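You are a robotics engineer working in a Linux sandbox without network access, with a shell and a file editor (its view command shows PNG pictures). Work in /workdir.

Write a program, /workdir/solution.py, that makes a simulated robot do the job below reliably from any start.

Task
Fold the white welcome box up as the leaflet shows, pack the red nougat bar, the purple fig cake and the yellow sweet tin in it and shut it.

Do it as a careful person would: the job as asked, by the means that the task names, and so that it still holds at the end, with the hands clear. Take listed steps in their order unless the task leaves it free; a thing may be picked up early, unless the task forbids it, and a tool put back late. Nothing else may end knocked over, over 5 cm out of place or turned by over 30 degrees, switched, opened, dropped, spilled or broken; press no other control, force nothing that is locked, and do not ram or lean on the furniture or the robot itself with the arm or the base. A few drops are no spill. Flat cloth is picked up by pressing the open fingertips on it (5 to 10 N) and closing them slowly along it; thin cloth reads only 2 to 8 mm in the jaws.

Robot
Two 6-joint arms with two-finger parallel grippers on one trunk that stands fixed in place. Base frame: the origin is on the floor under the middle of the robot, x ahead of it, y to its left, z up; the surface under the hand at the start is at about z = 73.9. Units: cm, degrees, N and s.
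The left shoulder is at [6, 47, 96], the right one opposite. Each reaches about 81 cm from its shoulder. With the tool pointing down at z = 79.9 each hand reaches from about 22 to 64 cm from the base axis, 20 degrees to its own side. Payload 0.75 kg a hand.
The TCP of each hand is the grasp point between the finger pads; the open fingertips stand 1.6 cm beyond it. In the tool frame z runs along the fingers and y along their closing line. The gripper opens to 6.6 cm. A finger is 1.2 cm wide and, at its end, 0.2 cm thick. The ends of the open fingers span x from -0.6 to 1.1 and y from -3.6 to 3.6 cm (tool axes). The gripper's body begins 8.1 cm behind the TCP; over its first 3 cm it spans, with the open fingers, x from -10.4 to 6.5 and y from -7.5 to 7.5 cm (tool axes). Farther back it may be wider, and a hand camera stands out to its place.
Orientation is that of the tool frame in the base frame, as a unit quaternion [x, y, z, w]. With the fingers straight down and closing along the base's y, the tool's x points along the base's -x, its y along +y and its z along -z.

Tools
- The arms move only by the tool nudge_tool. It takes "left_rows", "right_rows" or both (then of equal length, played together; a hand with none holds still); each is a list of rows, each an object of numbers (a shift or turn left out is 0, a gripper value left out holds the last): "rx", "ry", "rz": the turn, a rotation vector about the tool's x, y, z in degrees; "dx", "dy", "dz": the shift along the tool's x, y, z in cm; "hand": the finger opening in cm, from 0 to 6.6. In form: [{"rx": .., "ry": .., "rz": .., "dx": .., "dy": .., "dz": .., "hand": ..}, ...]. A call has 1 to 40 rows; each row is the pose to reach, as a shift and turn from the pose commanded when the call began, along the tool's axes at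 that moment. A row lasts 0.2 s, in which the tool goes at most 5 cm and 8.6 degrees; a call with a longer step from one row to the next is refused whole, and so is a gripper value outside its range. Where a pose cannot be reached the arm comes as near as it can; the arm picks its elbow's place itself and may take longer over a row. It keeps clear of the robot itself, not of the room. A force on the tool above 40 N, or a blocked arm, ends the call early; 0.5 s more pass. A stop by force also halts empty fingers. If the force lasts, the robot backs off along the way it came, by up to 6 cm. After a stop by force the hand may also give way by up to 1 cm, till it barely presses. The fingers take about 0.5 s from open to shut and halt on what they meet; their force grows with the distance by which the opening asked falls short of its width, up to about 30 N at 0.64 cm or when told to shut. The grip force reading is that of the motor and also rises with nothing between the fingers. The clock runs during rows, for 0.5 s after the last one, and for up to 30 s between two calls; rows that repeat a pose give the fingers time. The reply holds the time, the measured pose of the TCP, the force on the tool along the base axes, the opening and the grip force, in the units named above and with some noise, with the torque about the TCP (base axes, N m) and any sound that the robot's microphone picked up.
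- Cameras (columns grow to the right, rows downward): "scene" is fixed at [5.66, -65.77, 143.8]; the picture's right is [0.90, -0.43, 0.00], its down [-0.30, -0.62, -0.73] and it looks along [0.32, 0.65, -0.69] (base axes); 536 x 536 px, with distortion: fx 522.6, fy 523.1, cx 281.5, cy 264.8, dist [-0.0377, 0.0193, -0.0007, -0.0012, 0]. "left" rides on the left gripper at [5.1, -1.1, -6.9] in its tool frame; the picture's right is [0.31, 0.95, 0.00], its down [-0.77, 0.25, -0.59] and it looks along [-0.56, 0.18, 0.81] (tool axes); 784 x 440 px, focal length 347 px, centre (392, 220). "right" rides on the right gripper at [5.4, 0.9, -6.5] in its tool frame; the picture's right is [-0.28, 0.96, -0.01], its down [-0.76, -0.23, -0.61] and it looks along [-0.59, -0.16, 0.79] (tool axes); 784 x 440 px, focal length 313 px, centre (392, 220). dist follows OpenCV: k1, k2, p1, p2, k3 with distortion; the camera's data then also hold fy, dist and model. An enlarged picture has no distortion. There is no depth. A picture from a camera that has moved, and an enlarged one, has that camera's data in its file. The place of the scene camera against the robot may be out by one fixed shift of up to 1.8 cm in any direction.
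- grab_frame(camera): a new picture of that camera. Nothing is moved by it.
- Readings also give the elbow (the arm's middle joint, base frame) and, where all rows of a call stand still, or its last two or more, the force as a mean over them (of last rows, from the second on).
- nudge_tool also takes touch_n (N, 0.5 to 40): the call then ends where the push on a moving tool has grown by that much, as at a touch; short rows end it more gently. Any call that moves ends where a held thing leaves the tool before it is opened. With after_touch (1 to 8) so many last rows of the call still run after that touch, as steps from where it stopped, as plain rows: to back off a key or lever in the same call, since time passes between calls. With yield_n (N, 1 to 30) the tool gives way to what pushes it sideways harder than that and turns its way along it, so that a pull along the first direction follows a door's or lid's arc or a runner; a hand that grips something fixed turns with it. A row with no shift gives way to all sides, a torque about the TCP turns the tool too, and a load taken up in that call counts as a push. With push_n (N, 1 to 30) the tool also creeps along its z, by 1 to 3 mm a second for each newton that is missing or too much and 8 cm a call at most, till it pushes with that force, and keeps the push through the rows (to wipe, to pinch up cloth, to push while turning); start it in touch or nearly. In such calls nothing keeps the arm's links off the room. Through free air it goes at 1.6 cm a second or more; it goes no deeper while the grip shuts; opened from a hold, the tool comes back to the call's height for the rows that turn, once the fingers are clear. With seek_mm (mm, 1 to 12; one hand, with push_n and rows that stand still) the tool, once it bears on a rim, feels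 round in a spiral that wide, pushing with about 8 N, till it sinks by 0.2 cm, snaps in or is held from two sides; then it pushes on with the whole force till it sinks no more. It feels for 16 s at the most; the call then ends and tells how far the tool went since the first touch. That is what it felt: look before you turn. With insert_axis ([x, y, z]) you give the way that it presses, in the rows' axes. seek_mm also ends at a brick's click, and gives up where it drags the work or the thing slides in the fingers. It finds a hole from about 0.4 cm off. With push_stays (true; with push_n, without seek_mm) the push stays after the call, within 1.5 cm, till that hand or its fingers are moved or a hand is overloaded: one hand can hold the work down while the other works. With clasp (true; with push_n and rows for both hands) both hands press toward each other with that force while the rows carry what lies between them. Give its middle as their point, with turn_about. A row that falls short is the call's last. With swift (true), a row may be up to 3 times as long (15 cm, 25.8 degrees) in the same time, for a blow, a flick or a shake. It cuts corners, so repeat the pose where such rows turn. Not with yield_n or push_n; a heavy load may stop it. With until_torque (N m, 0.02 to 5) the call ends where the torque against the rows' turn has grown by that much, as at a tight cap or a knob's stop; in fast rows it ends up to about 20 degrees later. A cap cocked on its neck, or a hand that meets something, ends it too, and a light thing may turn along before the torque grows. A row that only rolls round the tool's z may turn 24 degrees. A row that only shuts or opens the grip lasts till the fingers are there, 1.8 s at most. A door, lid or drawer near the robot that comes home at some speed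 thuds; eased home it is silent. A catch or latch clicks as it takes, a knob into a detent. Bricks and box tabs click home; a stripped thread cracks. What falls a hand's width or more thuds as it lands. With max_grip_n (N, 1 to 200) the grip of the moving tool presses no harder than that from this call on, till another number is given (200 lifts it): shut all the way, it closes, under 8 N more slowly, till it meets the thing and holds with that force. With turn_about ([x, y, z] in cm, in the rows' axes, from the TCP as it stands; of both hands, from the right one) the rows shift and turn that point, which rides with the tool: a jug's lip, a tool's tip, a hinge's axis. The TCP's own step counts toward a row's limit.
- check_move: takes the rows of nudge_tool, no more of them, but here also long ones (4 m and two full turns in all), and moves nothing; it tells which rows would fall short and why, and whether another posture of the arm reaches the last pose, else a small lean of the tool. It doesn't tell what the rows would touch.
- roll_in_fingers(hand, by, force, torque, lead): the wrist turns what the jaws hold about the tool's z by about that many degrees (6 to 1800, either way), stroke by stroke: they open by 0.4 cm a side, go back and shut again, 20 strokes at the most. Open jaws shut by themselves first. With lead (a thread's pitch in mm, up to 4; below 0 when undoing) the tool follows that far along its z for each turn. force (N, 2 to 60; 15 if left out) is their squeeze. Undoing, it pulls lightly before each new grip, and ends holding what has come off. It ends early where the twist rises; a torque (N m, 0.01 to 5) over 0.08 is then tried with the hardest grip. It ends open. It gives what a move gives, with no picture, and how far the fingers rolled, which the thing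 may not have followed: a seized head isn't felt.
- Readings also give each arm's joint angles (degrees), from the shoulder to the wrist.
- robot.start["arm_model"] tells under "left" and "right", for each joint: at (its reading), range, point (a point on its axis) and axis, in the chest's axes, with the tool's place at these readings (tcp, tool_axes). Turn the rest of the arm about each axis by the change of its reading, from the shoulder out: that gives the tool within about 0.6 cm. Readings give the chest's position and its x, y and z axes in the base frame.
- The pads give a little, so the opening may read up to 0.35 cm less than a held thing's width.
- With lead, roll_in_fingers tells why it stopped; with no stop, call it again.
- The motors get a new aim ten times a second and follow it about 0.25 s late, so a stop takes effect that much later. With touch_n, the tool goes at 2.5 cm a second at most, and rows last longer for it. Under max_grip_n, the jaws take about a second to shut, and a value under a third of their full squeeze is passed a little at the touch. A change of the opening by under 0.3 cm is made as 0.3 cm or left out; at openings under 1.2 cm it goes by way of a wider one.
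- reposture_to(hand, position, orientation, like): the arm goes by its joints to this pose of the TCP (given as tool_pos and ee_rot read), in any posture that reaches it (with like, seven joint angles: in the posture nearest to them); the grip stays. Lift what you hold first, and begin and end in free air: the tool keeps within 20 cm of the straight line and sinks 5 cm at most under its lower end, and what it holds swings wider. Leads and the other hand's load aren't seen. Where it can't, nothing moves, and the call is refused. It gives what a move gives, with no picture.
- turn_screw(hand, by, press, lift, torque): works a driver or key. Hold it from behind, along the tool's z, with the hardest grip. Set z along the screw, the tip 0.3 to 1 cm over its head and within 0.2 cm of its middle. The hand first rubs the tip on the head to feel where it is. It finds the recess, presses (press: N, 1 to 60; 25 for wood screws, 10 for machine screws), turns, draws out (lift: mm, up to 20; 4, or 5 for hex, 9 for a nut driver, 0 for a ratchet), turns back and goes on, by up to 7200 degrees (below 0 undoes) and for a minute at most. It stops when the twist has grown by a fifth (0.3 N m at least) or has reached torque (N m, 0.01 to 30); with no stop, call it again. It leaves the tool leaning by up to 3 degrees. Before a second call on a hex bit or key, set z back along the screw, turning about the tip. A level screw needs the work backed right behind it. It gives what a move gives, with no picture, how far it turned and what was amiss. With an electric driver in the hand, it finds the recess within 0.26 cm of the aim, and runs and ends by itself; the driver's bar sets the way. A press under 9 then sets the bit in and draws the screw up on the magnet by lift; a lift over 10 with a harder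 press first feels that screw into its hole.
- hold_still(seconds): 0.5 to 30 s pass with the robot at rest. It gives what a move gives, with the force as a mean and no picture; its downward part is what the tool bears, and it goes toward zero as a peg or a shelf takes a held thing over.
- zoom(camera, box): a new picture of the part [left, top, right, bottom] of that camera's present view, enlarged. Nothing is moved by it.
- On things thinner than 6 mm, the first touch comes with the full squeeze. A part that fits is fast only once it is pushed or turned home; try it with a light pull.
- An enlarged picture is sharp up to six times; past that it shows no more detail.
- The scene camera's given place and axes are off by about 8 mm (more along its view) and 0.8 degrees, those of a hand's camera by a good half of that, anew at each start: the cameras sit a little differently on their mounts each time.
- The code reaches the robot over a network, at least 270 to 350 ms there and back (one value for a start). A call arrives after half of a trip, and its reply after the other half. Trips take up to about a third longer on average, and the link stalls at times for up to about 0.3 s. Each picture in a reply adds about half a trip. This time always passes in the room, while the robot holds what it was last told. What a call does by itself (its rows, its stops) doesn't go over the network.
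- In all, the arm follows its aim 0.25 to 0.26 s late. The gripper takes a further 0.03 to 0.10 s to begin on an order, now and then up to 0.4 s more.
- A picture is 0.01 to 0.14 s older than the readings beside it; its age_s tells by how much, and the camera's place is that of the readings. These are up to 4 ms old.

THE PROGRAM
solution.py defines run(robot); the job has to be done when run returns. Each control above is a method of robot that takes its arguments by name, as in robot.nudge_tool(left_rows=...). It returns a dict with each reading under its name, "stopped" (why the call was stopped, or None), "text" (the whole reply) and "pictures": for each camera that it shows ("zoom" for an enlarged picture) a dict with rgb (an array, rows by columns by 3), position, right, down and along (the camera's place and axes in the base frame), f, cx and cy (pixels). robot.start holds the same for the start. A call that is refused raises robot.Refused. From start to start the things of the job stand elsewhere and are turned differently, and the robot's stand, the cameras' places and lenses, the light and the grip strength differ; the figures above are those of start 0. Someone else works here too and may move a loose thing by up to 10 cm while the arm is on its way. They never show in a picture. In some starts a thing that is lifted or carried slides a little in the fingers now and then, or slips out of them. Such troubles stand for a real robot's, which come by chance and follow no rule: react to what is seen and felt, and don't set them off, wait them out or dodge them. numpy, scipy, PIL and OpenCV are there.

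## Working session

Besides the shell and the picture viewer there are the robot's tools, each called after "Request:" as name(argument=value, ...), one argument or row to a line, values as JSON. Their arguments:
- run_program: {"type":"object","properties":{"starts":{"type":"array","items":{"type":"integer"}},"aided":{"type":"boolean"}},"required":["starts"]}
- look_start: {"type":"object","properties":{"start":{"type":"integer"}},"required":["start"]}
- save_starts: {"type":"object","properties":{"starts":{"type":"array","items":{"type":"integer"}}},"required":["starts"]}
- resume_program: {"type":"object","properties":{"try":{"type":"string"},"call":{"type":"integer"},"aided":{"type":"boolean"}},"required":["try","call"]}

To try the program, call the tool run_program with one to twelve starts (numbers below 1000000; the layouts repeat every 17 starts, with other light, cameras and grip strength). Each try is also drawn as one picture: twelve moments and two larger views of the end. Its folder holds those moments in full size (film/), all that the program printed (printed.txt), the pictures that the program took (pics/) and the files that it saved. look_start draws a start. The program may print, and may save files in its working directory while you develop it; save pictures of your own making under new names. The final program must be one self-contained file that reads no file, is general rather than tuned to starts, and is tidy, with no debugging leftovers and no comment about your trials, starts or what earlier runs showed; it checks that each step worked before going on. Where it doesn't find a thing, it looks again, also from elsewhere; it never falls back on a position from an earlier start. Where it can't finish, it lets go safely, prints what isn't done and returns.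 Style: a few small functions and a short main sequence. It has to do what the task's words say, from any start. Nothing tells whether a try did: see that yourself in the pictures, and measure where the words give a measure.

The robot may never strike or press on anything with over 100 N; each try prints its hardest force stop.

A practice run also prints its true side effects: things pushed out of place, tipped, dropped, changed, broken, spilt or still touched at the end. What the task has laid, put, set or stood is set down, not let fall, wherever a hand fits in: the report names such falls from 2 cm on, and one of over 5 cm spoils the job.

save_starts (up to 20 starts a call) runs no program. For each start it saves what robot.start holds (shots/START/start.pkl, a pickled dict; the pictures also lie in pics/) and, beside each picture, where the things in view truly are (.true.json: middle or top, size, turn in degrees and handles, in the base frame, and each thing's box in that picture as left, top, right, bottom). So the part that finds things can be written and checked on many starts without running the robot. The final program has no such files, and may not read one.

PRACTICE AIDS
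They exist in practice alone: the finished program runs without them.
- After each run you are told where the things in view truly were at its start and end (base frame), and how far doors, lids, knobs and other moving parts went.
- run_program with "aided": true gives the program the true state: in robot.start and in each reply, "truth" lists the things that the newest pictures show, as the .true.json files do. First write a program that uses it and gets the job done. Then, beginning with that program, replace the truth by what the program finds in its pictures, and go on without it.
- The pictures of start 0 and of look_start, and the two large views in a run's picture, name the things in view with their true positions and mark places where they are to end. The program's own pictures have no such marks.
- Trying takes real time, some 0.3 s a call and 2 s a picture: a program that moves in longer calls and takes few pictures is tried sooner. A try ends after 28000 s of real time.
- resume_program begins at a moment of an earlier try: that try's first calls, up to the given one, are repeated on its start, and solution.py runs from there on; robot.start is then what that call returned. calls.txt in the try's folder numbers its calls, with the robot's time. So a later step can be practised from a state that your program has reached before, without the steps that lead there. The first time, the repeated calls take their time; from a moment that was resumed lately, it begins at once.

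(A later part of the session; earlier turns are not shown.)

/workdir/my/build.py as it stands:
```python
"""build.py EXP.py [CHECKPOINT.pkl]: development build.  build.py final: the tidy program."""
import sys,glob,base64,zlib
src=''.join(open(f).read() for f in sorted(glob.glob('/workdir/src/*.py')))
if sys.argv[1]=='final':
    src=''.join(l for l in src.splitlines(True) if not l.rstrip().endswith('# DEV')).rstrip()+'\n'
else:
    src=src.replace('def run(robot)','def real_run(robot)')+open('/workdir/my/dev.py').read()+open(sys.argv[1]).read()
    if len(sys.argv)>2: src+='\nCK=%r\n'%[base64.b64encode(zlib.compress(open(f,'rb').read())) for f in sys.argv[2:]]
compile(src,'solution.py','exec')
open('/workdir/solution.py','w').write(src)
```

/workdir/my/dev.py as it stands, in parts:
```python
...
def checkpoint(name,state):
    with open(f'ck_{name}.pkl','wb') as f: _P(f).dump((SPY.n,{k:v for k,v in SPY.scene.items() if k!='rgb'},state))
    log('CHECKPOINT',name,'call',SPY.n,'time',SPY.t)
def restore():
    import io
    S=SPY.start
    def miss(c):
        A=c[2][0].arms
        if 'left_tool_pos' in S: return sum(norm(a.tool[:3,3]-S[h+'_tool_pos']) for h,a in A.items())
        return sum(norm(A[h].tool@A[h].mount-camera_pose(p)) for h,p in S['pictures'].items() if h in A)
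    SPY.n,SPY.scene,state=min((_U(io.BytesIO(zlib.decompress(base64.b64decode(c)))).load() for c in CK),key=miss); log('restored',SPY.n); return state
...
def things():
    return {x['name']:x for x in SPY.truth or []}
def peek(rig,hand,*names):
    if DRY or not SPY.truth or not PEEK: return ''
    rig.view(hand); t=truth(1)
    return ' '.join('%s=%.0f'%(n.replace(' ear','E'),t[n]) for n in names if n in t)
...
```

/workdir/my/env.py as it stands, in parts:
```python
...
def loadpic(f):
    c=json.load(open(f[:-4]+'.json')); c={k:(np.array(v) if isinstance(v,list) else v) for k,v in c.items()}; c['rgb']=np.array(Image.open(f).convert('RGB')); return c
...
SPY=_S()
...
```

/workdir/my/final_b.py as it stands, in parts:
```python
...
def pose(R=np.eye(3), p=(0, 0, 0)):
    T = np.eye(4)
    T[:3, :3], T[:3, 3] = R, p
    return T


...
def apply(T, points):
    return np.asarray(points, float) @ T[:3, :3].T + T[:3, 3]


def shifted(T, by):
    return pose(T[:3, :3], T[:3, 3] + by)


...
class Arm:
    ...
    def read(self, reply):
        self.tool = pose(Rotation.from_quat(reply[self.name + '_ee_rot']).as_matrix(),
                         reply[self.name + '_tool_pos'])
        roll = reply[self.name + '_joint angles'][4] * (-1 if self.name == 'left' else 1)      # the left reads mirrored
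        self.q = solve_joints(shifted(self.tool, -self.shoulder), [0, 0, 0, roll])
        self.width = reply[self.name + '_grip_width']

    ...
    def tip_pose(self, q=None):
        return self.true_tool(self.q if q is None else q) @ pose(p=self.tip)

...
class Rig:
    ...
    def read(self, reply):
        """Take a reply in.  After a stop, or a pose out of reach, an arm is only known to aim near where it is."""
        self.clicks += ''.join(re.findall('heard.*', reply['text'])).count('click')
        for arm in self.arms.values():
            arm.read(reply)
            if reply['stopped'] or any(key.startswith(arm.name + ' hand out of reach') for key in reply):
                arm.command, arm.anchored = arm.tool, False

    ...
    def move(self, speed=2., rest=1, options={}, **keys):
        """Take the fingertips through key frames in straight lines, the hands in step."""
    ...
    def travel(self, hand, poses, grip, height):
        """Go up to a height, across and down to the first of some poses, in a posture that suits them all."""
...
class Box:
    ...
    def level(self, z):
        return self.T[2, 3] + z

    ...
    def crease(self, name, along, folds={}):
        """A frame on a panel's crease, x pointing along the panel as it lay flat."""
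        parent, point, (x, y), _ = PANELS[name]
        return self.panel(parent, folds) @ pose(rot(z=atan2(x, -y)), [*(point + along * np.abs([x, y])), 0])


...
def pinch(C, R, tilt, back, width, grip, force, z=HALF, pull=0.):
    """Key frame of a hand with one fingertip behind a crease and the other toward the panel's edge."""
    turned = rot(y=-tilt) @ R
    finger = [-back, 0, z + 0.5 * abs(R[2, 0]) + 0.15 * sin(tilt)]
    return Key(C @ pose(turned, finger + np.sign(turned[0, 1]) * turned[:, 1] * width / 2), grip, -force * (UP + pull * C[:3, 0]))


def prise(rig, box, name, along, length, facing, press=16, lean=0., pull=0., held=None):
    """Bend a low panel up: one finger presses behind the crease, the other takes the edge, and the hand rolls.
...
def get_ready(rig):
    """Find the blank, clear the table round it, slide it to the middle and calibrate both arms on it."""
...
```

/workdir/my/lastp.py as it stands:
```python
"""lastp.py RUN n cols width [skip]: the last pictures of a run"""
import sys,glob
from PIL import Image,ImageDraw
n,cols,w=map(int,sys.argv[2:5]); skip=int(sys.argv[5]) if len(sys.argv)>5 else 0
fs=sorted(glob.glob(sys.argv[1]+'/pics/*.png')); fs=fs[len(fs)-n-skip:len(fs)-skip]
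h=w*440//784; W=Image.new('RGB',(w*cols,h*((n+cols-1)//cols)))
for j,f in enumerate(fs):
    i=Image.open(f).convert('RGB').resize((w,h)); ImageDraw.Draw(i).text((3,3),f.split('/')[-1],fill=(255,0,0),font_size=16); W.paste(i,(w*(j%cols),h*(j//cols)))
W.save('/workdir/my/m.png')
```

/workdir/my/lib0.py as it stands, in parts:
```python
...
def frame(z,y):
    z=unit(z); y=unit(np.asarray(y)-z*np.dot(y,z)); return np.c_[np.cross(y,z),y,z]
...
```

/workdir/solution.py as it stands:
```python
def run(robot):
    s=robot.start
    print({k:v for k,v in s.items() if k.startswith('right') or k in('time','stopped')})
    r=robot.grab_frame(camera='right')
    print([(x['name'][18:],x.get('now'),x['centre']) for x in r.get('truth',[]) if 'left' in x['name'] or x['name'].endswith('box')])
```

```bash
cd /workdir && ls runs/080_start310/pics | tail -4; cat my/env.py; grep -h 'prise side' runs/07[2-8]*/log.txt | awk '{print $2, $(NF-2), $(NF-1), $NF}' | head -0; grep -l 'prise' runs/07[2-7]*/log.txt | wc -l
```

```text
241_right.json
241_right.png
import glob as _g
exec(compile(''.join(open(f).read() for f in sorted(_g.glob('/workdir/src/*.py')))+open('/workdir/my/dev.py').read(),'/workdir/solution.py','exec'))
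log=print
import json
from PIL import Image
def loadpic(f):
    c=json.load(open(f[:-4]+'.json')); c={k:(np.array(v) if isinstance(v,list) else v) for k,v in c.items()}; c['rgb']=np.array(Image.open(f).convert('RGB')); return c
class _S: pass
SPY=_S()
def loadck(f): return _U(open(f,'rb')).load()[2]
def loadviews(d):
    """(call, hand, picture, camera pose) of a run"""
    pics={}
    for f in sorted(_g.glob(d+'/pics/*.json')):
        c=json.load(open(f)); pics.setdefault(tuple(np.round(c['position'],2)),[]).append(f[:-5]+'.png')
    for k in pics: pics[k]=[f for f in pics[k] if '/000_' not in f]
    out=[]
    for l in open(d+'/views.txt'):
        w=l.split(); v=np.array(w[2:],float); fs=pics.get(tuple(np.round(v[1:4],2)))
        if fs: out.append((int(w[0]),w[1],fs.pop(0),np.r_[v[4:].reshape(3,4),[[0,0,0,1]]]))
    return out
def mont(ims,cols,w,name='my/m.png'):
    ims=[Image.fromarray(np.uint8(i)) if not isinstance(i,Image.Image) else i for i in ims]; h=int(w*ims[0].size[1]/ims[0].size[0])
    W=Image.new('RGB',(w*cols,h*((len(ims)+cols-1)//cols)))
    for j,i in enumerate(ims): W.paste(i.resize((w,h),Image.LANCZOS),(w*(j%cols),h*(j//cols)))
    W.save('/workdir/'+name)
def picview(rig,f):
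    """a view from a picture file, with a rig's calibration"""
    p=loadpic(f); arm=rig.arms['left' if 'left' in f else 'right']
    arm.q=solve_joints(shifted(camera_pose(p)@inv(arm.mount),-arm.shoulder),np.zeros(6)); return View(p,arm.camera())
44
```

View /workdir/runs/080_start310/film.png

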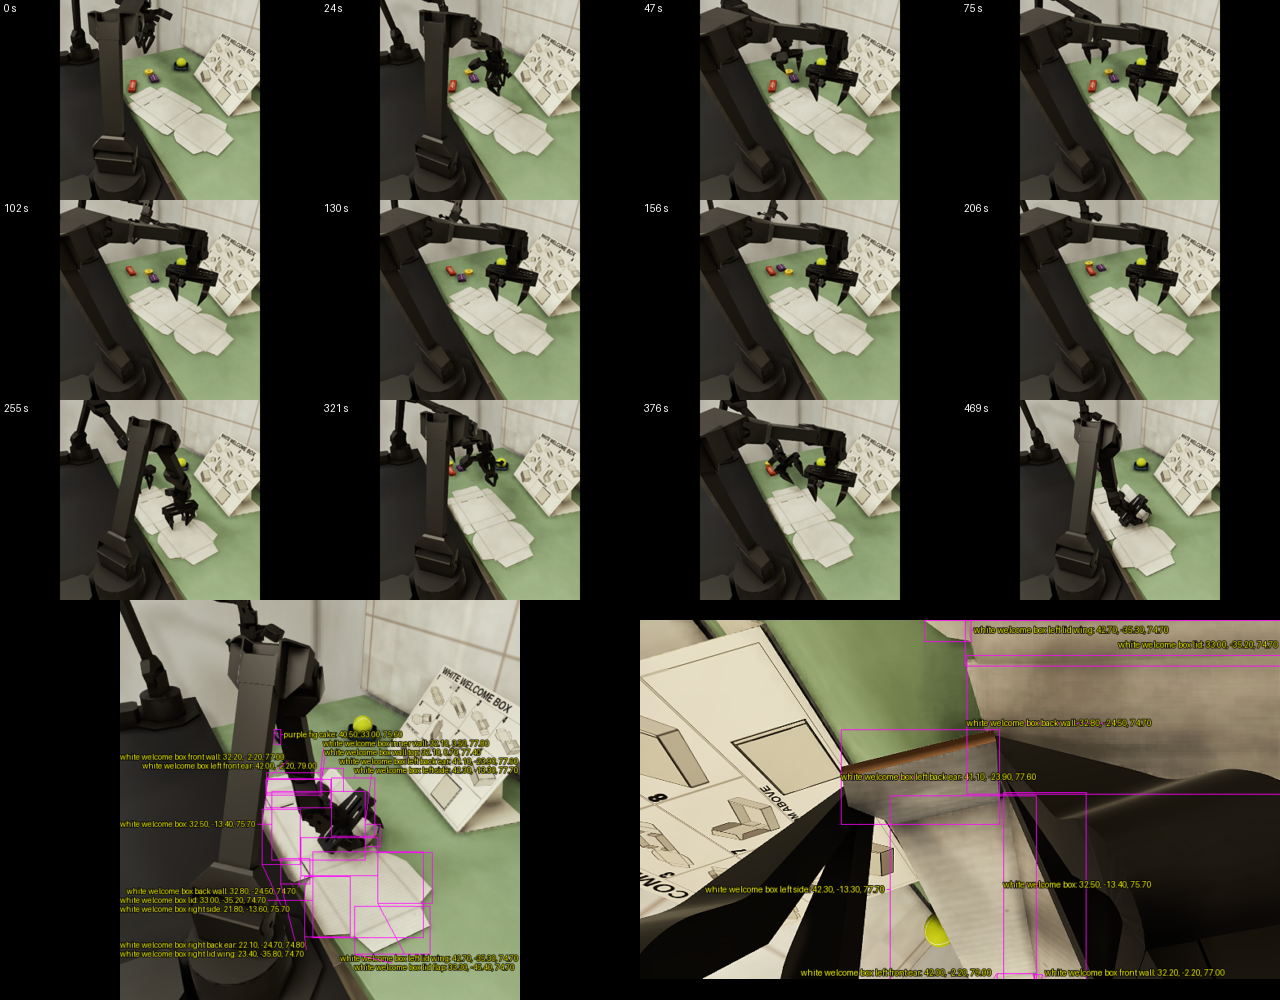

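Request:
save_starts(
  starts=[310],
)

```text
shots/310: start.pkl, pics/000_scene.true.json, pics/000_right.true.json, pics/000_left.true.json
```

```bash
cd /workdir && cp my/final_b.py solution.py; cat my/dry.py; ls runs/079_start310/pics/*.png | xargs -n1 basename | tr '\n' ' '; grep -c grab runs/079_start310/calls.txt; grep -h '~pin right 14' runs/078_start21[23]/log.txt | head
```

```text
"""dry.py FIRST LAST [CK]: kinematic dry run with clearances"""
import sys
exec(open('/workdir/my/env.py').read())
DRY=True
def boxes(w):
    B=[((-2.4,1.4),(-7.5,7.5),(8.9,11.3)),((-11,-2),(-3.2,3.2),(10.5,15)),((3.3,6.5),(-2.3,2.3),(7.4,11.5)),((-3,3.5),(-3.7,3.7),(11,24))]
    for s in np.arange(0,9,1.):
        for k in (-1,1): B.append(((-min(.55+.42*(s+.5),3.2),.55+.19*min(s+.5,5)),tuple(sorted((k*w/2,k*(w/2+min(.15+.445*(s+.5),2.7))))),(s,s+1)))
    B=np.array(B,float); B[:,2]=-B[:,2,::-1]; return B
def pts(B): return np.concatenate([np.stack(np.meshgrid(*[np.linspace(a,b,2+int((b-a)/1.5)) for a,b in bb]),-1).reshape(-1,3) for bb in B])
def sdf(B,P):
    d=np.maximum(B[None,:,:,0]-P[:,None],P[:,None]-B[None,:,:,1]); return (norm(np.maximum(d,0),axis=2)+np.minimum(d.max(2),0)).min(1)
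G=np.mgrid[-14:14:.5,-35:20:.5].reshape(2,-1).T+.01
PP={n:np.r_[np.c_[G[within_outline(PANELS[n][3],G)],np.zeros(within_outline(PANELS[n][3],G).sum())],EDGE_POINT[EDGE_PANEL==NAMES.index(n)]] for n in NAMES}
def links(a,q):
    p=chain(q)[1]+a.shoulder; return np.r_[np.linspace(p[1],p[2],10),np.linspace(p[2],p[3],12)]
Q={h:[] for h in HANDS}; BOX=[None]; TOT=[0]
_aim=Arm.aim_at
def aim_at(s,q,push): Q[s.name].append(q); return _aim(s,q,push)
Arm.aim_at=aim_at
def send(rig,rows,options={}):
    import inspect
    fr=[f for f in inspect.stack()[2:] if f.function not in('<module>','main','w','repeat','stroke')]
    box=next((f.frame.f_locals['box'] for f in inspect.stack() if isinstance(f.frame.f_locals.get('box'),Box)),None)
    n=len(next(iter(rows.values()))); TOT[0]+=n*.2+.9
    m=dict(ball=99,hands=99,table=99,plat=99,leaf=99,body=99,fing=99); who={}
    for i in range(n):
        S={}
        for h,a in rig.arms.items():
            q=Q[h][i] if h in rows else a.goal; w=rows[h][i][1] if h in rows else a.grip
            T=a.tip_pose(q); B=boxes(max(w,0)); S[h]=(T,B,apply(T,pts(B)),links(a,q))
        (T1,B1,P1,L1),(T2,B2,P2,L2)=S.values()
        m['hands']=min(m['hands'],sdf(B1,apply(inv(T1),P2)).min(),sdf(B1,apply(inv(T1),L2)).min()-3.3,sdf(B2,apply(inv(T2),L1)).min()-3.3,norm(L1[:,None]-L2,axis=2).min()-6.6)
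        for h in rows:
            T,B,P,L=S[h]; z0=box.T[2,3] if box else 74
            m['table']=min(m['table'],apply(T,pts(B[:4]))[:,2].min()-z0,L[:,2].min()-3.3-z0)
            m['plat']=min(m['plat'],np.maximum(P[:,0]-16.8,P[:,2]-87).min(),np.maximum(L[12:,0]-16,L[12:,2]-84).min()-3.3)
            A=np.r_[P,L+[3.3,0,0]]; m['leaf']=min(m['leaf'],np.max([50+(A[:,2]-z0)*.36-A[:,0],A[:,2]-z0-27,A[:,1]-12],0).min())
            m['ball']=min(m['ball'],np.max([46.5-P[:,0],6-P[:,1],P[:,2]-z0-7],0).min())
            if box:
                F=panel_frames(box.folds)
                for j,nm in enumerate(NAMES):
                    X=apply(inv(T)@box.T@F[j],PP[nm])
                    for k,bb in (('body',B[:4]),('fing',B[4:])):
                        d=sdf(bb,X).min()
                        if k=='body': d=min(d,norm(apply(inv(T),L)[:,None]-X[::5],axis=2).min()-3.3)
                        if d<m[k]: m[k]=d; who[k]=nm
    o=' '.join(f"{k}={v:.1f}{who.get(k,'')}" for k,v in m.items() if v<(LIM if k!='fing' else .6 if fr and fr[0].function=='travel' else -99))
    for h in rows:
        a=rig.arms[h]; q=np.array(Q[h]); r=min(a.room(x) for x in q); pm=abs(q[:,4]).min()
        if r<8: o+=f' {h} room={r:.0f} {np.round(min(q,key=a.room))}'
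        if pm<15: o+=f' {h} pitch={pm:.0f}'
        if '-q' in sys.argv: print(h,np.round(q[::3]).astype(int).tolist())
        a.q=a.goal; a.grip=rows[h][-1][1]; a.width=max(a.grip,.2); Q[h].clear()
    if o or '-v' in sys.argv: print('>'.join(f.function for f in fr[::-1]),''.join(h[0] for h in rows),n,o,[np.round(rig.arms[h].q).astype(int).tolist() for h in rows] if '-v' in sys.argv else '')
LIM=2.2
Rig.send=send; Rig.view=lambda s,c:None
log=lambda *a:print(*a) if 'STOP' in a[0] else None
def after(name,f):
    g=globals()[name]
    def w(rig,box,*a,**k):
        r=g(rig,box,*a,**k); f(rig,box,*a); return r
    globals()[name]=w
track=lambda *a:True; likeliest=lambda *a:{}
after('prise',lambda r,b,n,*a:b.folds.update({n:23 if 'ear' in n else b.folds[n]+18 if 'side' in n else 36}))
after('overfold',lambda r,b,n,al,L,f,top,*a:b.folds.update({n:{106:56,135:64,140:81,150:77}.get(top,95)},**({'back ear'+n[-1]:5} if 'side' in n else {})))
after('tuck_ear',lambda r,b,h,n:b.folds.update({n:89}))
after('raise_front',lambda r,b:b.folds.update(front=47,top=22,inner=12))
after('roll_front',lambda r,b:b.folds.update(ROLLED))
after('press_tabs',lambda r,b,*a:setattr(r,'clicks',2))
after('tuck_flap',lambda r,b:b.folds.update(back=88,lid=94,flap=86))
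after('leave_side',lambda r,b,h,*a:h=='left' and b.folds.update(back=max(35,b.folds['back'])))
rig=loadck(sys.argv[3] if len(sys.argv)>3 and sys.argv[3][0]!='-' else 'runs/063_start0/ck_cal.pkl')[0]; rig.clicks=0
first,last=map(int,sys.argv[1:3])
if first==0:
    Survey.add=lambda *a:True; find_fingertips=lambda v,b,a:a.tip
    for x,y in ((30,-1),(47,-24),(34,-10)):
        sv=Survey(rig); sv.moved_to(pose(p=[x,y,74])); print('tour',x,y); stand_by(rig,'left')
        for h in ('right','left'): sv.tour(h,9 if x==34 else 4)
    for l in LOOKOUTS: view_from(rig,'left',*l,74)
box=Box(pose(p=[34,-10,74]))
for h in HANDS: stand_by(rig,h)
AT={s:pose(rot(z=30*i),[30+7*i,32,73.85]) for i,s in enumerate(SWEETS)}
find_sweet=lambda v,s,*a:AT[s]
def _moved(rig,sweet,goals): AT[sweet]=goals[0]
after('move_sweet',_moved)
for i in range(1,last+1):
    if i<first:
        box.folds.update([{'side+':77,'side-':77},{n:89 for n in NAMES if 'ear' in n},ROLLED,{'wing+':95,'wing-':95,'flap':56},{'back':35},{}][i-1]); box.T=pose(p=[37,-1,74] if i>4 else [35,-10,74])
    else: print('--',STEPS[i-1][0],round(TOT[0])); STEPS[i-1][1](rig,box)
print('time',TOT)
000_left.png 000_right.png 000_scene.png 006_right.png 010_right.png 013_right.png 017_right.png 021_right.png 025_left.png 027_left.png 031_left.png 035_left.png 039_left.png 042_left.png 044_left.png 048_left.png 059_left.png 061_left.png 064_left.png 068_left.png 072_left.png 074_left.png 077_left.png 079_left.png 081_left.png 085_left.png 096_left.png 098_left.png 100_left.png 105_left.png 115_left.png 117_left.png 119_left.png 123_right.png 139_right.png 140_left.png 151_right.png 152_left.png 155_right.png 157_right.png 160_right.png 164_right.png 166_right.png 168_right.png 171_right.png 173_right.png 180_right.png 184_left.png 186_left.png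 190_left.png 193_left.png 195_left.png 198_left.png 200_left.png 207_left.png 209_left.png 227_right.png 236_right.png 243_right.png 245_right.png 247_right.png 249_right.png 59
~pin right 14 0.11 [-0.1, -0.6, 16.2]
~pin right 14 0.0 [3.3, 2.5, 13.6]
~pin right 14 0.26 [3.0, 2.0, 16.4]
~pin right 14 0.0 [7.8, 7.1, 8.4]
~pin right 14 0.01 [2.6, -0.3, 13.7]
~pin right 14 -0.01 [-1.2, -2.2, 17.0]
~pin right 14 0.15 [3.9, 2.2, 13.0]
~pin right 14 0.01 [5.5, 3.9, 10.1]
~pin right 14 0.19 [0.3, 0.1, 16.7]
~pin right 14 0.0 [4.0, 3.4, 8.2]
```

```bash
cd /workdir && cat > my/rp.py <<'E'
"""rp.py RUNDIR START LASTPIC : rebuild (rig, box) of an unaided try from its pictures -> RUNDIR/ck_re.pkl"""
import sys,os,inspect
exec(open('/workdir/my/env.py').read())
DRY=True; d,start,last=sys.argv[1:4]
S=pickle.load(open(f'shots/{start}/start.pkl','rb'))
files=[f for f in sorted(_g.glob(f'/workdir/{d}/pics/*.png')) if '/000_' not in f and int(f.split('/')[-1][:3])<=int(last)]
class Done(BaseException): pass
class R:
    start=S; Refused=KeyError
    def grab_frame(s,camera):
        f=files.pop(0); assert camera in f,(f,camera); return {'pictures':{camera:loadpic(f)}}
def send(rig,rows,options={}):
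    if not files: raise Done(next(f.frame.f_locals['box'] for f in inspect.stack() if isinstance(f.frame.f_locals.get('box'),Box)))
    rig.reply=S
    for h in rows:
        a=rig.arms[h]; a.q=a.goal; a.grip=rows[h][-1][1]; a.width=max(a.grip,.2)
        sw=[f.frame.f_locals['sweet'] for f in inspect.stack() if f.function=='move_sweet']
        if sw: a.width=max(a.width,sw[0].width)
Rig.send=send; Rig.anchor=lambda *a:None; keep=lambda *a:None; SPY.truth=None; SPY.n=0; SPY.t=0; SPY.scene=S['pictures']['scene']
seen=lambda box,share,loose:print('see',round(share,2),box.T[:3,3],{n:round(box.folds[n]) for n in loose})
log=lambda *a:None if str(a[0])[0]=='~' else print(*a)
rig=Rig(R())
try:
    box=get_ready(rig)
    for _,f in STEPS: f(rig,box)
except Done as e:
    rig.robot=SPY; os.chdir(d); rig.reply=None
    for a in rig.arms.values(): a.tip[2]+=.12
    checkpoint('re',(rig,e.args[0]))
E
time python3 my/rp.py runs/079_start310 310 236
```

```text
new place [ 37.76 -10.83  74.54]
tip right [ 0.05 -0.05 -0.21] [ 0.29  0.94 -0.27 -0.86]
tip left [ 0.58 -0.3   0.15] [ 0.   -0.03 -0.    0.03]
take red nougat bar [28.23 13.82] [ 0.09 -0.03 -0.02] -> [33. 32.]
gripped 3.8 0.0 [ 0. -0.  0.]
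take purple fig cake [42.71 16.72] False -> [41.  33.5]
take purple fig cake [36.07 20.51] [ 0.12 -0.06 -0.1 ] -> [40.5 33.5]
gripped 4.8 0.0 [ 0. -0.  0.]
take yellow sweet tin [42.89 25.44] [ 0.17  0.08 -0.01] -> [35.  42.5]
gripped 5.4 0.0 [0. 0. 0.]
see 0.94 [ 36.99 -10.89  74.05] {}
see 0.93 [ 34.83 -10.11  74.05] {}
see 0.92 [ 34.26 -10.2   74.05] {}
tip right [ 0.04 -0.06 -0.2 ] [ 0.25  0.79 -0.23 -0.73]
tip left [ 0.53 -0.29  0.24] [ 0.01 -0.08 -0.01  0.09]
resid left 9 [0.11 0.07 0.12 0.53] [-0.82  0.4  -0.21  4.02 -0.69 -3.05]
resid right 9 [0.14 0.15 0.07 0.51] [-0.77  0.17  0.3   1.28  1.06  0.27]
see 0.99 [ 33.37 -13.98  74.15] {}
prise back ear+ [0. 0. 0.] w 0.2 0.1 
see 0.89 [ 32.95 -13.43  74.15] {'side+': 0, 'back ear+': 24}
CHECKPOINT re call 0 time 0
real	0m27.263s
user	0m26.242s
sys	0m0.576s
```

```bash
cd /workdir && cat > my/eh.py <<'E'
def skip(rig,robot,n):
    """the next n moves have been made already"""
    real=Rig.send; left=[n]
    def send(rig,rows,options={}):
        for h in rows:
            a=rig.arms[h]; a.q=a.goal; a.command,a.grip=rows[h][-1]; a.anchored=True
        left[0]-=1
        if not left[0]:
            Rig.send=real; rig.read({'stopped':None,**robot.start})
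    Rig.send=send
def state(rig,box,tag):
    a=rig.arms['right']; T=inv(box.T)@a.tip_pose(); p=peek(rig,'right','side+','back ear+','back'); b=things().get('white welcome box',{})
    log(tag,p,b.get('centre'),b.get('tilt'),'tips',apply(T,[0,a.width/2,0]),apply(T,[0,-a.width/2,0]),a.width,rig.reply['right_contact_force'])
E
cat my/eh.py > my/e1.py; cat >> my/e1.py <<'E'
def main(robot):
    global PEEK
    rig,box=restore(); PEEK=False
    skip(rig,robot,3)
    prise(rig,box,'side+',-10.6,5,-1,pull=.2)
    PEEK=True
    state(rig,box,'released')
    rig.move(right=shifted(rig.arms['right'].target,4*UP))
    state(rig,box,'up')
E
python3 my/build.py my/e1.py runs/079_start310/ck_re.pkl
```

```text
(no output)
```

Request:
resume_program(
  try="079_start310",
  call=199,
  aided=true,
)

```text
start 310: the program ran to its end; ended at 479 s after 5 calls; force stops 0; side effects: none; picture: runs/082_start310/film.png
truly, at the start (base frame, cm): white welcome box middle [36.8, -10.9, 74.7], turned -161.0 degrees; red nougat bar middle [28.2, 13.5, 75.5], turned -113.0 degrees; white welcome box inside top [36.8, -11.1, 74.9], turned -161.0 degrees; purple fig cake middle [42.7, 16.3, 75.6], turned 82.0 degrees; yellow sweet tin middle [43.0, 25.1, 75.6], turned -114.0 degrees; white welcome box inner wall middle [31.3, 5.1, 74.7], turned to -0.0 degrees (shut 90.0, open 0.0); white welcome box left front ear middle [43.2, 3.2, 74.7], turned to -0.0 degrees (shut 90.0, open 0.0); white welcome box wall top middle [32.2, 2.4, 74.7], turned to -0.0 degrees (shut 90.0, open 0.0); white welcome box front wall middle [33.1, -0.3, 74.7], turned to -0.0 degrees (shut 90.0, open 0.0); white welcome box right side middle [26.6, -14.4, 74.7], turned to -0.0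 degrees (shut 90.0, open 0.0); white welcome box right front ear middle [23.0, -3.8, 74.7], turned to -0.0 degrees (shut 90.0, open 0.0); tennis ball middle [66.3, 24.0, 78.3], turned 59.0 degrees; white welcome box right back ear middle [30.2, -25.0, 74.7], turned to 0.0 degrees (shut 90.0, open 0.0); white welcome box back wall middle [40.4, -21.6, 74.7], turned to -0.0 degrees (shut 90.0, open 0.0); white welcome box left side middle [46.9, -7.5, 74.7], turned to -0.0 degrees (shut 90.0, open 0.0); blue trinket dish middle [66.3, 24.0, 75.6], turned -121.0 degrees
truly, at the end (base frame, cm): white welcome box middle [31.9, -13.6, 74.7], turned -177.0 degrees; red nougat bar middle [32.8, 31.7, 75.5], turned -90.0 degrees; white welcome box inside top [31.9, -13.7, 74.9], turned -177.0 degrees; purple fig cake middle [40.5, 33.0, 75.6], turned 90.0 degrees; yellow sweet tin middle [34.9, 42.2, 75.6], turned -88.0 degrees; white welcome box left back ear middle [42.6, -24.0, 76.7], turned to 23.7 degrees (shut 90.0, open 0.0); white welcome box left side middle [42.5, -13.0, 75.7], turned to 21.8 degrees (shut 90.0, open 0.0); white welcome box back wall middle [32.5, -24.8, 74.7], turned to -0.0 degrees (shut 90.0, open 0.0); white welcome box left lid wing middle [42.8, -35.3, 74.7], turned to 0.1 degrees (shut 90.0, open 0.0); white welcome box lid middle [33.1, -35.5, 74.7], turned to 0.0 degrees (shut 90.0, open 0.0); white welcome box left front ear middle [41.9, -1.8, 75.7], turned to 0.0 degrees (shut 90.0, open 0.0); white welcome box right back ear middle [21.8, -25.3, 74.8], turned to 0.6 degrees (shut 90.0, open 0.0); white welcome box right lid wing middle [23.4, -36.3, 74.8], turned to 0.4 degrees (shut 90.0, open 0.0); white welcome box right side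 middle [21.2, -14.1, 74.7], turned to -0.1 degrees (shut 90.0, open 0.0); white welcome box lid flap middle [33.6, -45.7, 74.8], turned to 0.8 degrees (shut 90.0, open 0.0); white welcome box front wall middle [31.4, -2.4, 74.8], turned to 0.6 degrees (shut 90.0, open 0.0)
truly, parts that move: white welcome box inner wall turns from 90 (shut) to 0 (open) degrees: -0 at the start, -0 to -0 on the way, -0 at the end; white welcome box left front ear turns from 90 (shut) to 0 (open) degrees: -0 at the start, -0 to 0.1 on the way, 0 at the end; white welcome box wall top turns from 90 (shut) to 0 (open) degrees: -0 at the start, -0 to -0 on the way, -0 at the end; white welcome box front wall turns from 90 (shut) to 0 (open) degrees: -0 at the start, -0 to 0.6 on the way, 0.6 at the end; white welcome box right side turns from 90 (shut) to 0 (open) degrees: -0 at the start, -0.1 to 0.1 on the way, -0.1 at the end; white welcome box right front ear turns from 90 (shut) to 0 (open) degrees: -0 at the start, -0 to -0 on the way, -0 at the end; white welcome box right back ear turns from 90 (shut) to 0 (open) degrees: 0 at the start, 0 to 6.2 on the way, 0.6 at the end; white welcome box back wall turns from 90 (shut) to 0 (open) degrees: -0 at the start, -0 to 6.6 on the way, -0 at the end
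```

```bash
cd /workdir && cat runs/081_start310/log.txt; cat runs/081_start310/calls.txt | tail -5
```

```text
cat: runs/081_start310/log.txt: No such file or directory
cat: runs/081_start310/calls.txt: No such file or directory
```

```bash
cd /workdir && cat runs/082_start310/log.txt; cat runs/082_start310/calls.txt | tail -7
```

```text
restored 0
prise side+ [0. 0. 0.] w 4.56 6.0 
released side+=22 backE+=24 back=-0 [31.9, -13.6, 74.7] 0 tips [  7.13 -10.62   1.62] [ 13.73 -10.63   1.62] 6.6 [-9.8, -5.6, 2.4]
up side+=22 backE+=24 back=-0 [31.9, -13.6, 74.7] 0 tips [  7.11 -10.68   5.55] [ 13.71 -10.69   5.54] 6.6 [-1.8, 1.0, -7.6]
198 462.2 s nudge_tool
199 467.9 s nudge_tool
200 475.1 s nudge_tool
201 476.2 s reposture_to
202 476.6 s grab_frame
203 478.2 s nudge_tool
204 478.6 s grab_frame
```

```bash
cd /workdir && cat >> my/eh.py <<'E'
def rolled(robot):
    rig,box=restore(); rig.arms['left'].anchored=True
    skip(rig,robot,3)
    name,along,length,facing,press,pull='side+',-10.6,5,-1,16,.2
    arm, C, R = rig.arms['right'], box.crease(name, along), aim([0, 0, -1], [0, facing, 0])
    reach, top, back, least = length, 52, .9, 0
    def key(tilt, grip, force, z=HALF):
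        return pinch(C, R, tilt, back, grip or back + reach - 0.3 * (tilt / 50) ** 2, grip or least, force, z, pull)
    wide = min(back + reach + 0.7, OPEN)
    rig.travel('right', [key(tilt, wide, 0, 1).T for tilt in (0, top / 2, top)], wide, box.level(8))
    rig.move(speed=0.3, right=[key(-1.5, wide, force) for force in (0, 5, press)])
    rig.move(rest=0,right=[key(tilt, 0, press) for tilt in [-1.5] * 7 + [*np.linspace(0, top, 9)[1:]]])
    return rig,box,arm,key,top
E
cat my/eh.py > my/e1.py; cat >> my/e1.py <<'E'
def main(robot):
    rig,box,arm,key,top=rolled(robot)
    state(rig,box,'rolled')
    arm.grip = arm.width + 0.35
    eased = key(top, 0, 0).T
    ks=[shifted(eased @ pose(p=[0, 0, -out]), 0.4 * out * UP) for out in (0, 0.5, 0.9)]+ [key(top - 15, OPEN, 0, 1.3),key(25, OPEN, 0, 1.4),key(12, OPEN, 0, 1.5), key(0, OPEN, 0, 1.6)]
    for k in ks:
        rig.move(speed=1, rest=0, options={'max_grip_n': 200}, right=k)
        state(rig,box,'step')
E
python3 my/build.py my/e1.py runs/079_start310/ck_re.pkl
```

```text
(no output)
```

Request:
resume_program(
  try="079_start310",
  call=199,
  aided=true,
)

```text
start 310: the program ran to its end; ended at 484 s after 15 calls; force stops 0; side effects: none; picture: runs/083_start310/film.png
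truly, at the start (base frame, cm): white welcome box middle [36.8, -10.9, 74.7], turned -161.0 degrees; red nougat bar middle [28.2, 13.5, 75.5], turned -113.0 degrees; white welcome box inside top [36.8, -11.1, 74.9], turned -161.0 degrees; purple fig cake middle [42.7, 16.3, 75.6], turned 82.0 degrees; yellow sweet tin middle [43.0, 25.1, 75.6], turned -114.0 degrees; white welcome box inner wall middle [31.3, 5.1, 74.7], turned to -0.0 degrees (shut 90.0, open 0.0); white welcome box left front ear middle [43.2, 3.2, 74.7], turned to -0.0 degrees (shut 90.0, open 0.0); white welcome box wall top middle [32.2, 2.4, 74.7], turned to -0.0 degrees (shut 90.0, open 0.0); white welcome box front wall middle [33.1, -0.3, 74.7], turned to -0.0 degrees (shut 90.0, open 0.0); white welcome box right side middle [26.6, -14.4, 74.7], turned to -0.0 degrees (shut 90.0, open 0.0); white welcome box right front ear middle [23.0, -3.8, 74.7], turned to -0.0 degrees (shut 90.0, open 0.0); tennis ball middle [66.3, 24.0, 78.3], turned 59.0 degrees; white welcome box right back ear middle [30.2, -25.0, 74.7], turned to 0.0 degrees (shut 90.0, open 0.0); white welcome box back wall middle [40.4, -21.6, 74.7], turned to -0.0 degrees (shut 90.0, open 0.0); white welcome box left side middle [46.9, -7.5, 74.7], turned to -0.0 degrees (shut 90.0, open 0.0); blue trinket dish middle [66.3, 24.0, 75.6], turned -121.0 degrees
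truly, at the end (base frame, cm): white welcome box middle [32.3, -13.2, 74.7], turned -178.0 degrees; red nougat bar middle [32.8, 31.7, 75.5], turned -90.0 degrees; white welcome box inside top [32.3, -13.4, 74.9], turned -178.0 degrees; purple fig cake middle [40.5, 33.0, 75.6], turned 90.0 degrees; yellow sweet tin middle [34.9, 42.2, 75.6], turned -88.0 degrees; white welcome box left back ear middle [42.7, -23.8, 76.8], turned to 24.5 degrees (shut 90.0, open 0.0); white welcome box left side middle [42.8, -12.8, 75.7], turned to 22.6 degrees (shut 90.0, open 0.0); white welcome box back wall middle [32.7, -24.4, 74.7], turned to -0.0 degrees (shut 90.0, open 0.0); white welcome box left lid wing middle [42.8, -35.1, 74.7], turned to 0.1 degrees (shut 90.0, open 0.0); white welcome box lid middle [33.1, -35.1, 74.7], turned to 0.0 degrees (shut 90.0, open 0.0); white welcome box left front ear middle [42.4, -1.6, 75.7], turned to 0.1 degrees (shut 90.0, open 0.0); white welcome box right back ear middle [22.0, -24.8, 74.8], turned to 1.2 degrees (shut 90.0, open 0.0); white welcome box right lid wing middle [23.5, -35.8, 74.7], turned to 0.2 degrees (shut 90.0, open 0.0); white welcome box lid flap middle [33.5, -45.4, 74.7], turned to 0.0 degrees (shut 90.0, open 0.0); white welcome box right side middle [21.6, -13.6, 74.7], turned to 0.1 degrees (shut 90.0, open 0.0); white welcome box front wall middle [31.9, -2.0, 74.7], turned to 0.0 degrees (shut 90.0, open 0.0)
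truly, parts that move: white welcome box inner wall turns from 90 (shut) to 0 (open) degrees: -0 at the start, -0 to -0 on the way, -0 at the end; white welcome box left front ear turns from 90 (shut) to 0 (open) degrees: -0 at the start, -0 to 0.1 on the way, 0.1 at the end; white welcome box wall top turns from 90 (shut) to 0 (open) degrees: -0 at the start, -0 to -0 on the way, -0 at the end; white welcome box front wall turns from 90 (shut) to 0 (open) degrees: -0 at the start, -0 to 0.3 on the way, 0 at the end; white welcome box right side turns from 90 (shut) to 0 (open) degrees: -0 at the start, -0 to 0.1 on the way, 0.1 at the end; white welcome box right front ear turns from 90 (shut) to 0 (open) degrees: -0 at the start, -0 to -0 on the way, -0 at the end; white welcome box right back ear turns from 90 (shut) to 0 (open) degrees: 0 at the start, 0 to 6.2 on the way, 1.2 at the end; white welcome box back wall turns from 90 (shut) to 0 (open) degrees: -0 at the start, -0.4 to 6.6 on the way, -0 at the end
```

```bash
cd /workdir && d=$(ls -d runs/* | tail -1); cat $d/log.txt; cat $d/calls.txt | tail -16; python3 my/lastp.py $d 8 3 520
```

```text
restored 0
rolled side+=50 backE+=40 back=7 [32.5, -13.4, 75.7] 7 tips [  7.51 -10.5    0.47] [ 10.44 -10.65   3.97] 4.56 [11.8, 3.6, 16.1]
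step side+=23 backE+=28 back=-0 [31.6, -13.3, 74.8] 0 tips [  7.47 -10.61   0.6 ] [ 10.46 -10.6    4.44] 4.87 [2.3, 2.0, 2.9]
step side+=23 backE+=26 back=-0 [31.7, -13.2, 74.8] 0 tips [  7.08 -10.76   1.14] [ 10.07 -10.73   4.99] 4.87 [5.1, 4.9, -9.7]
step side+=23 backE+=25 back=-0 [31.8, -13.2, 74.7] 0 tips [  6.78 -10.74   1.43] [  9.77 -10.73   5.27] 4.87 [4.4, 3.9, -8.5]
step side+=23 backE+=25 back=-0 [32.0, -13.2, 74.7] 0 tips [  7.06 -10.68   1.4 ] [ 12.3  -10.65   5.37] 6.57 [0.0, -0.1, -6.2]
step side+=23 backE+=25 back=-0 [32.1, -13.2, 74.7] 0 tips [  7.15 -10.65   1.4 ] [ 13.1  -10.62   4.18] 6.57 [-7.9, -5.6, 2.3]
step side+=23 backE+=25 back=-0 [32.2, -13.2, 74.7] 0 tips [  7.09 -10.61   1.47] [ 13.51 -10.61   2.86] 6.57 [-8.2, -5.3, 2.9]
step side+=23 backE+=24 back=-0 [32.3, -13.2, 74.7] 0 tips [  7.13 -10.63   1.57] [ 13.7  -10.62   1.6 ] 6.57 [-9.8, -5.0, 2.1]
199 467.9 s nudge_tool
200 468.4 s grab_frame
201 470.1 s nudge_tool
202 470.5 s grab_frame
203 471.8 s nudge_tool
204 472.2 s grab_frame
205 473.5 s nudge_tool
206 473.9 s grab_frame
207 476.0 s nudge_tool
208 476.4 s grab_frame
209 478.5 s nudge_tool
210 478.9 s grab_frame
211 480.8 s nudge_tool
212 481.1 s grab_frame
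213 482.9 s nudge_tool
214 483.2 s grab_frame
```

View /workdir/my/m.png

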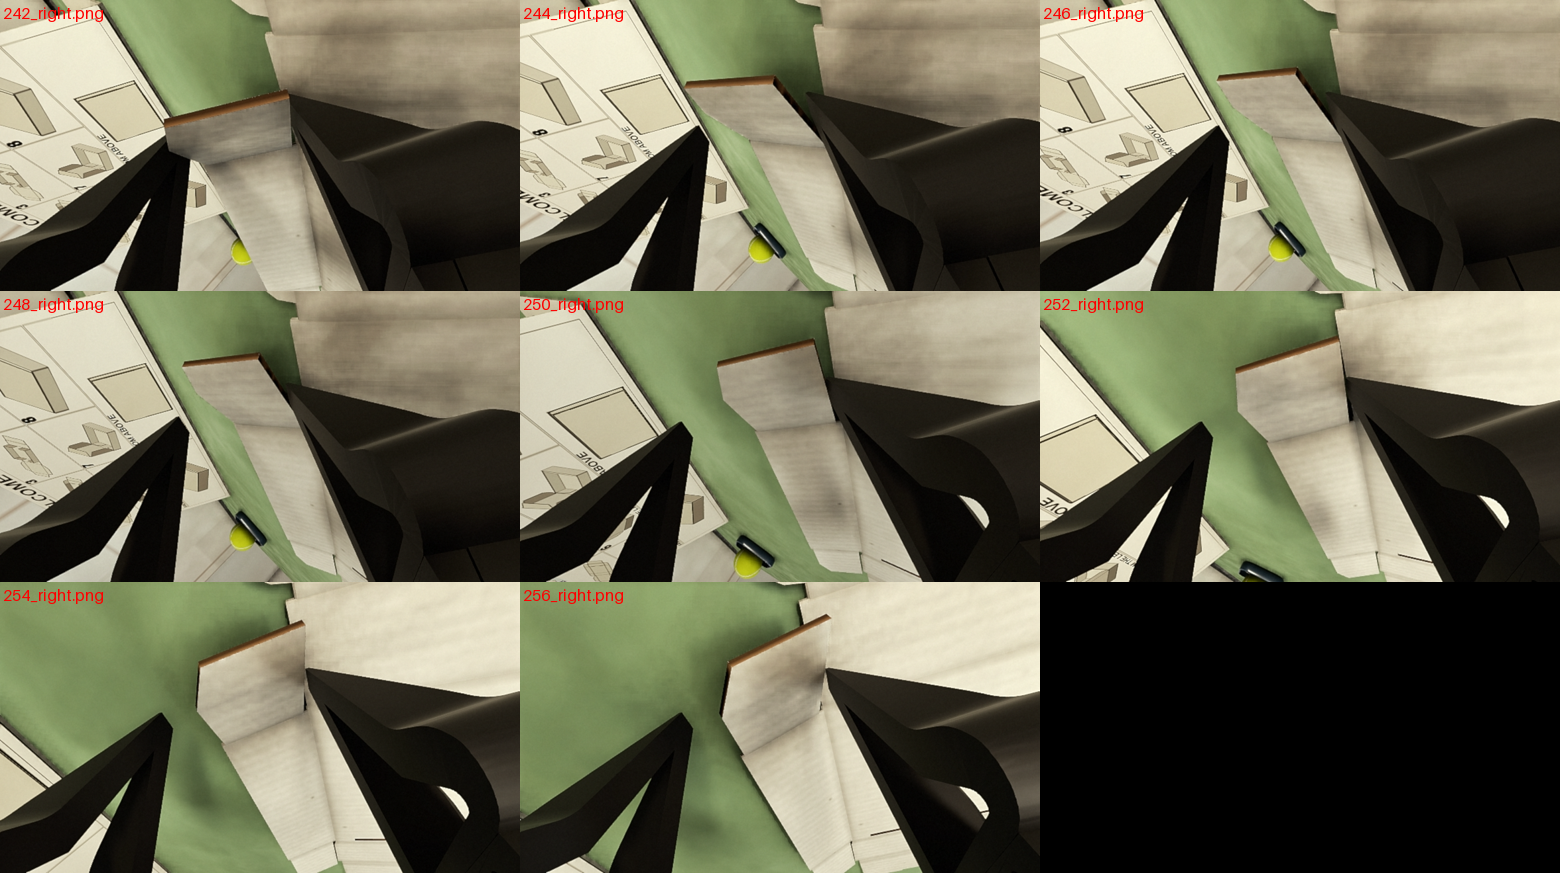

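```bash
cd /workdir
sed -i 's/return rig,box,arm,key,top/return rig,box,arm,key,top,C,R/' my/eh.py; cat my/eh.py > my/e1.py; cat >> my/e1.py <<'E'
def main(robot):
    rig,box,arm,key,top,C,R=rolled(robot)
    arm.grip = arm.width + 0.35
    eased = key(top, 0, 0).T
    ks=[pinch(C, R, tilt, behind, wide, wide, 0, z) for tilt, behind, wide, z in ((top, 1.2, 5.6, 0.5), (top, 2, OPEN, 0.7), (top, 3.2, OPEN, 1.1), (0, 3.2, OPEN, 4.5))]
    for k in [[eased,ks[0]]]+ks[1:]:
        rig.move(speed=.25 if k is not ks[-1] else 1, rest=0, options={'max_grip_n': 200}, right=k)
        state(rig,box,'step')
E
python3 my/build.py my/e1.py runs/079_start310/ck_re.pkl
```

```text
(no output)
```

Request:
resume_program(
  try="079_start310",
  call=199,
  aided=true,
)

```text
start 310: the program ran to its end; ended at 480 s after 8 calls; force stops 0; side effects: none; picture: runs/084_start310/film.png
truly, at the start (base frame, cm): white welcome box middle [36.8, -10.9, 74.7], turned -161.0 degrees; red nougat bar middle [28.2, 13.5, 75.5], turned -113.0 degrees; white welcome box inside top [36.8, -11.1, 74.9], turned -161.0 degrees; purple fig cake middle [42.7, 16.3, 75.6], turned 82.0 degrees; yellow sweet tin middle [43.0, 25.1, 75.6], turned -114.0 degrees; white welcome box inner wall middle [31.3, 5.1, 74.7], turned to -0.0 degrees (shut 90.0, open 0.0); white welcome box left front ear middle [43.2, 3.2, 74.7], turned to -0.0 degrees (shut 90.0, open 0.0); white welcome box wall top middle [32.2, 2.4, 74.7], turned to -0.0 degrees (shut 90.0, open 0.0); white welcome box front wall middle [33.1, -0.3, 74.7], turned to -0.0 degrees (shut 90.0, open 0.0); white welcome box right side middle [26.6, -14.4, 74.7], turned to -0.0 degrees (shut 90.0, open 0.0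); white welcome box right front ear middle [23.0, -3.8, 74.7], turned to -0.0 degrees (shut 90.0, open 0.0); tennis ball middle [66.3, 24.0, 78.3], turned 59.0 degrees; white welcome box right back ear middle [30.2, -25.0, 74.7], turned to 0.0 degrees (shut 90.0, open 0.0); white welcome box back wall middle [40.4, -21.6, 74.7], turned to -0.0 degrees (shut 90.0, open 0.0); white welcome box left side middle [46.9, -7.5, 74.7], turned to -0.0 degrees (shut 90.0, open 0.0); blue trinket dish middle [66.3, 24.0, 75.6], turned -121.0 degrees
truly, at the end (base frame, cm): white welcome box middle [29.7, -13.7, 74.7], turned -178.0 degrees; red nougat bar middle [32.8, 31.7, 75.5], turned -90.0 degrees; white welcome box inside top [29.7, -13.8, 74.9], turned -178.0 degrees; purple fig cake middle [40.5, 33.0, 75.6], turned 90.0 degrees; yellow sweet tin middle [34.9, 42.2, 75.6], turned -88.0 degrees; white welcome box left back ear middle [40.1, -24.2, 76.8], turned to 25.3 degrees (shut 90.0, open 0.0); white welcome box left side middle [40.3, -13.3, 75.7], turned to 21.6 degrees (shut 90.0, open 0.0); white welcome box back wall middle [30.1, -24.9, 74.7], turned to -0.3 degrees (shut 90.0, open 0.0); white welcome box left lid wing middle [40.1, -35.6, 74.7], turned to 0.1 degrees (shut 90.0, open 0.0); white welcome box lid middle [30.4, -35.6, 74.7], turned to 0.2 degrees (shut 90.0, open 0.0); white welcome box left front ear middle [39.9, -2.1, 75.7], turned to 0.1 degrees (shut 90.0, open 0.0); white welcome box right back ear middle [19.4, -25.2, 74.8], turned to 0.1 degrees (shut 90.0, open 0.0); white welcome box right lid wing middle [20.8, -36.2, 74.7], turned to 0.2 degrees (shut 90.0, open 0.0); white welcome box front wall middle [29.4, -2.4, 74.7],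 turned to 0.0 degrees (shut 90.0, open 0.0); white welcome box right side middle [19.0, -14.0, 74.7], turned to 0.1 degrees (shut 90.0, open 0.0); white welcome box lid flap middle [30.7, -45.8, 74.7], turned to 0.1 degrees (shut 90.0, open 0.0)
truly, parts that move: white welcome box inner wall turns from 90 (shut) to 0 (open) degrees: -0 at the start, -0 to -0 on the way, -0 at the end; white welcome box left front ear turns from 90 (shut) to 0 (open) degrees: -0 at the start, -0 to 0.1 on the way, 0.1 at the end; white welcome box wall top turns from 90 (shut) to 0 (open) degrees: -0 at the start, -0 to -0 on the way, -0 at the end; white welcome box front wall turns from 90 (shut) to 0 (open) degrees: -0 at the start, -0 to 0.3 on the way, 0 at the end; white welcome box right side turns from 90 (shut) to 0 (open) degrees: -0 at the start, -0 to 0.1 on the way, 0.1 at the end; white welcome box right front ear turns from 90 (shut) to 0 (open) degrees: -0 at the start, -0 to -0 on the way, -0 at the end; white welcome box right back ear turns from 90 (shut) to 0 (open) degrees: 0 at the start, 0 to 6.2 on the way, 0.1 at the end; white welcome box back wall turns from 90 (shut) to 0 (open) degrees: -0 at the start, -2.5 to 6.6 on the way, -0.3 at the end
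```

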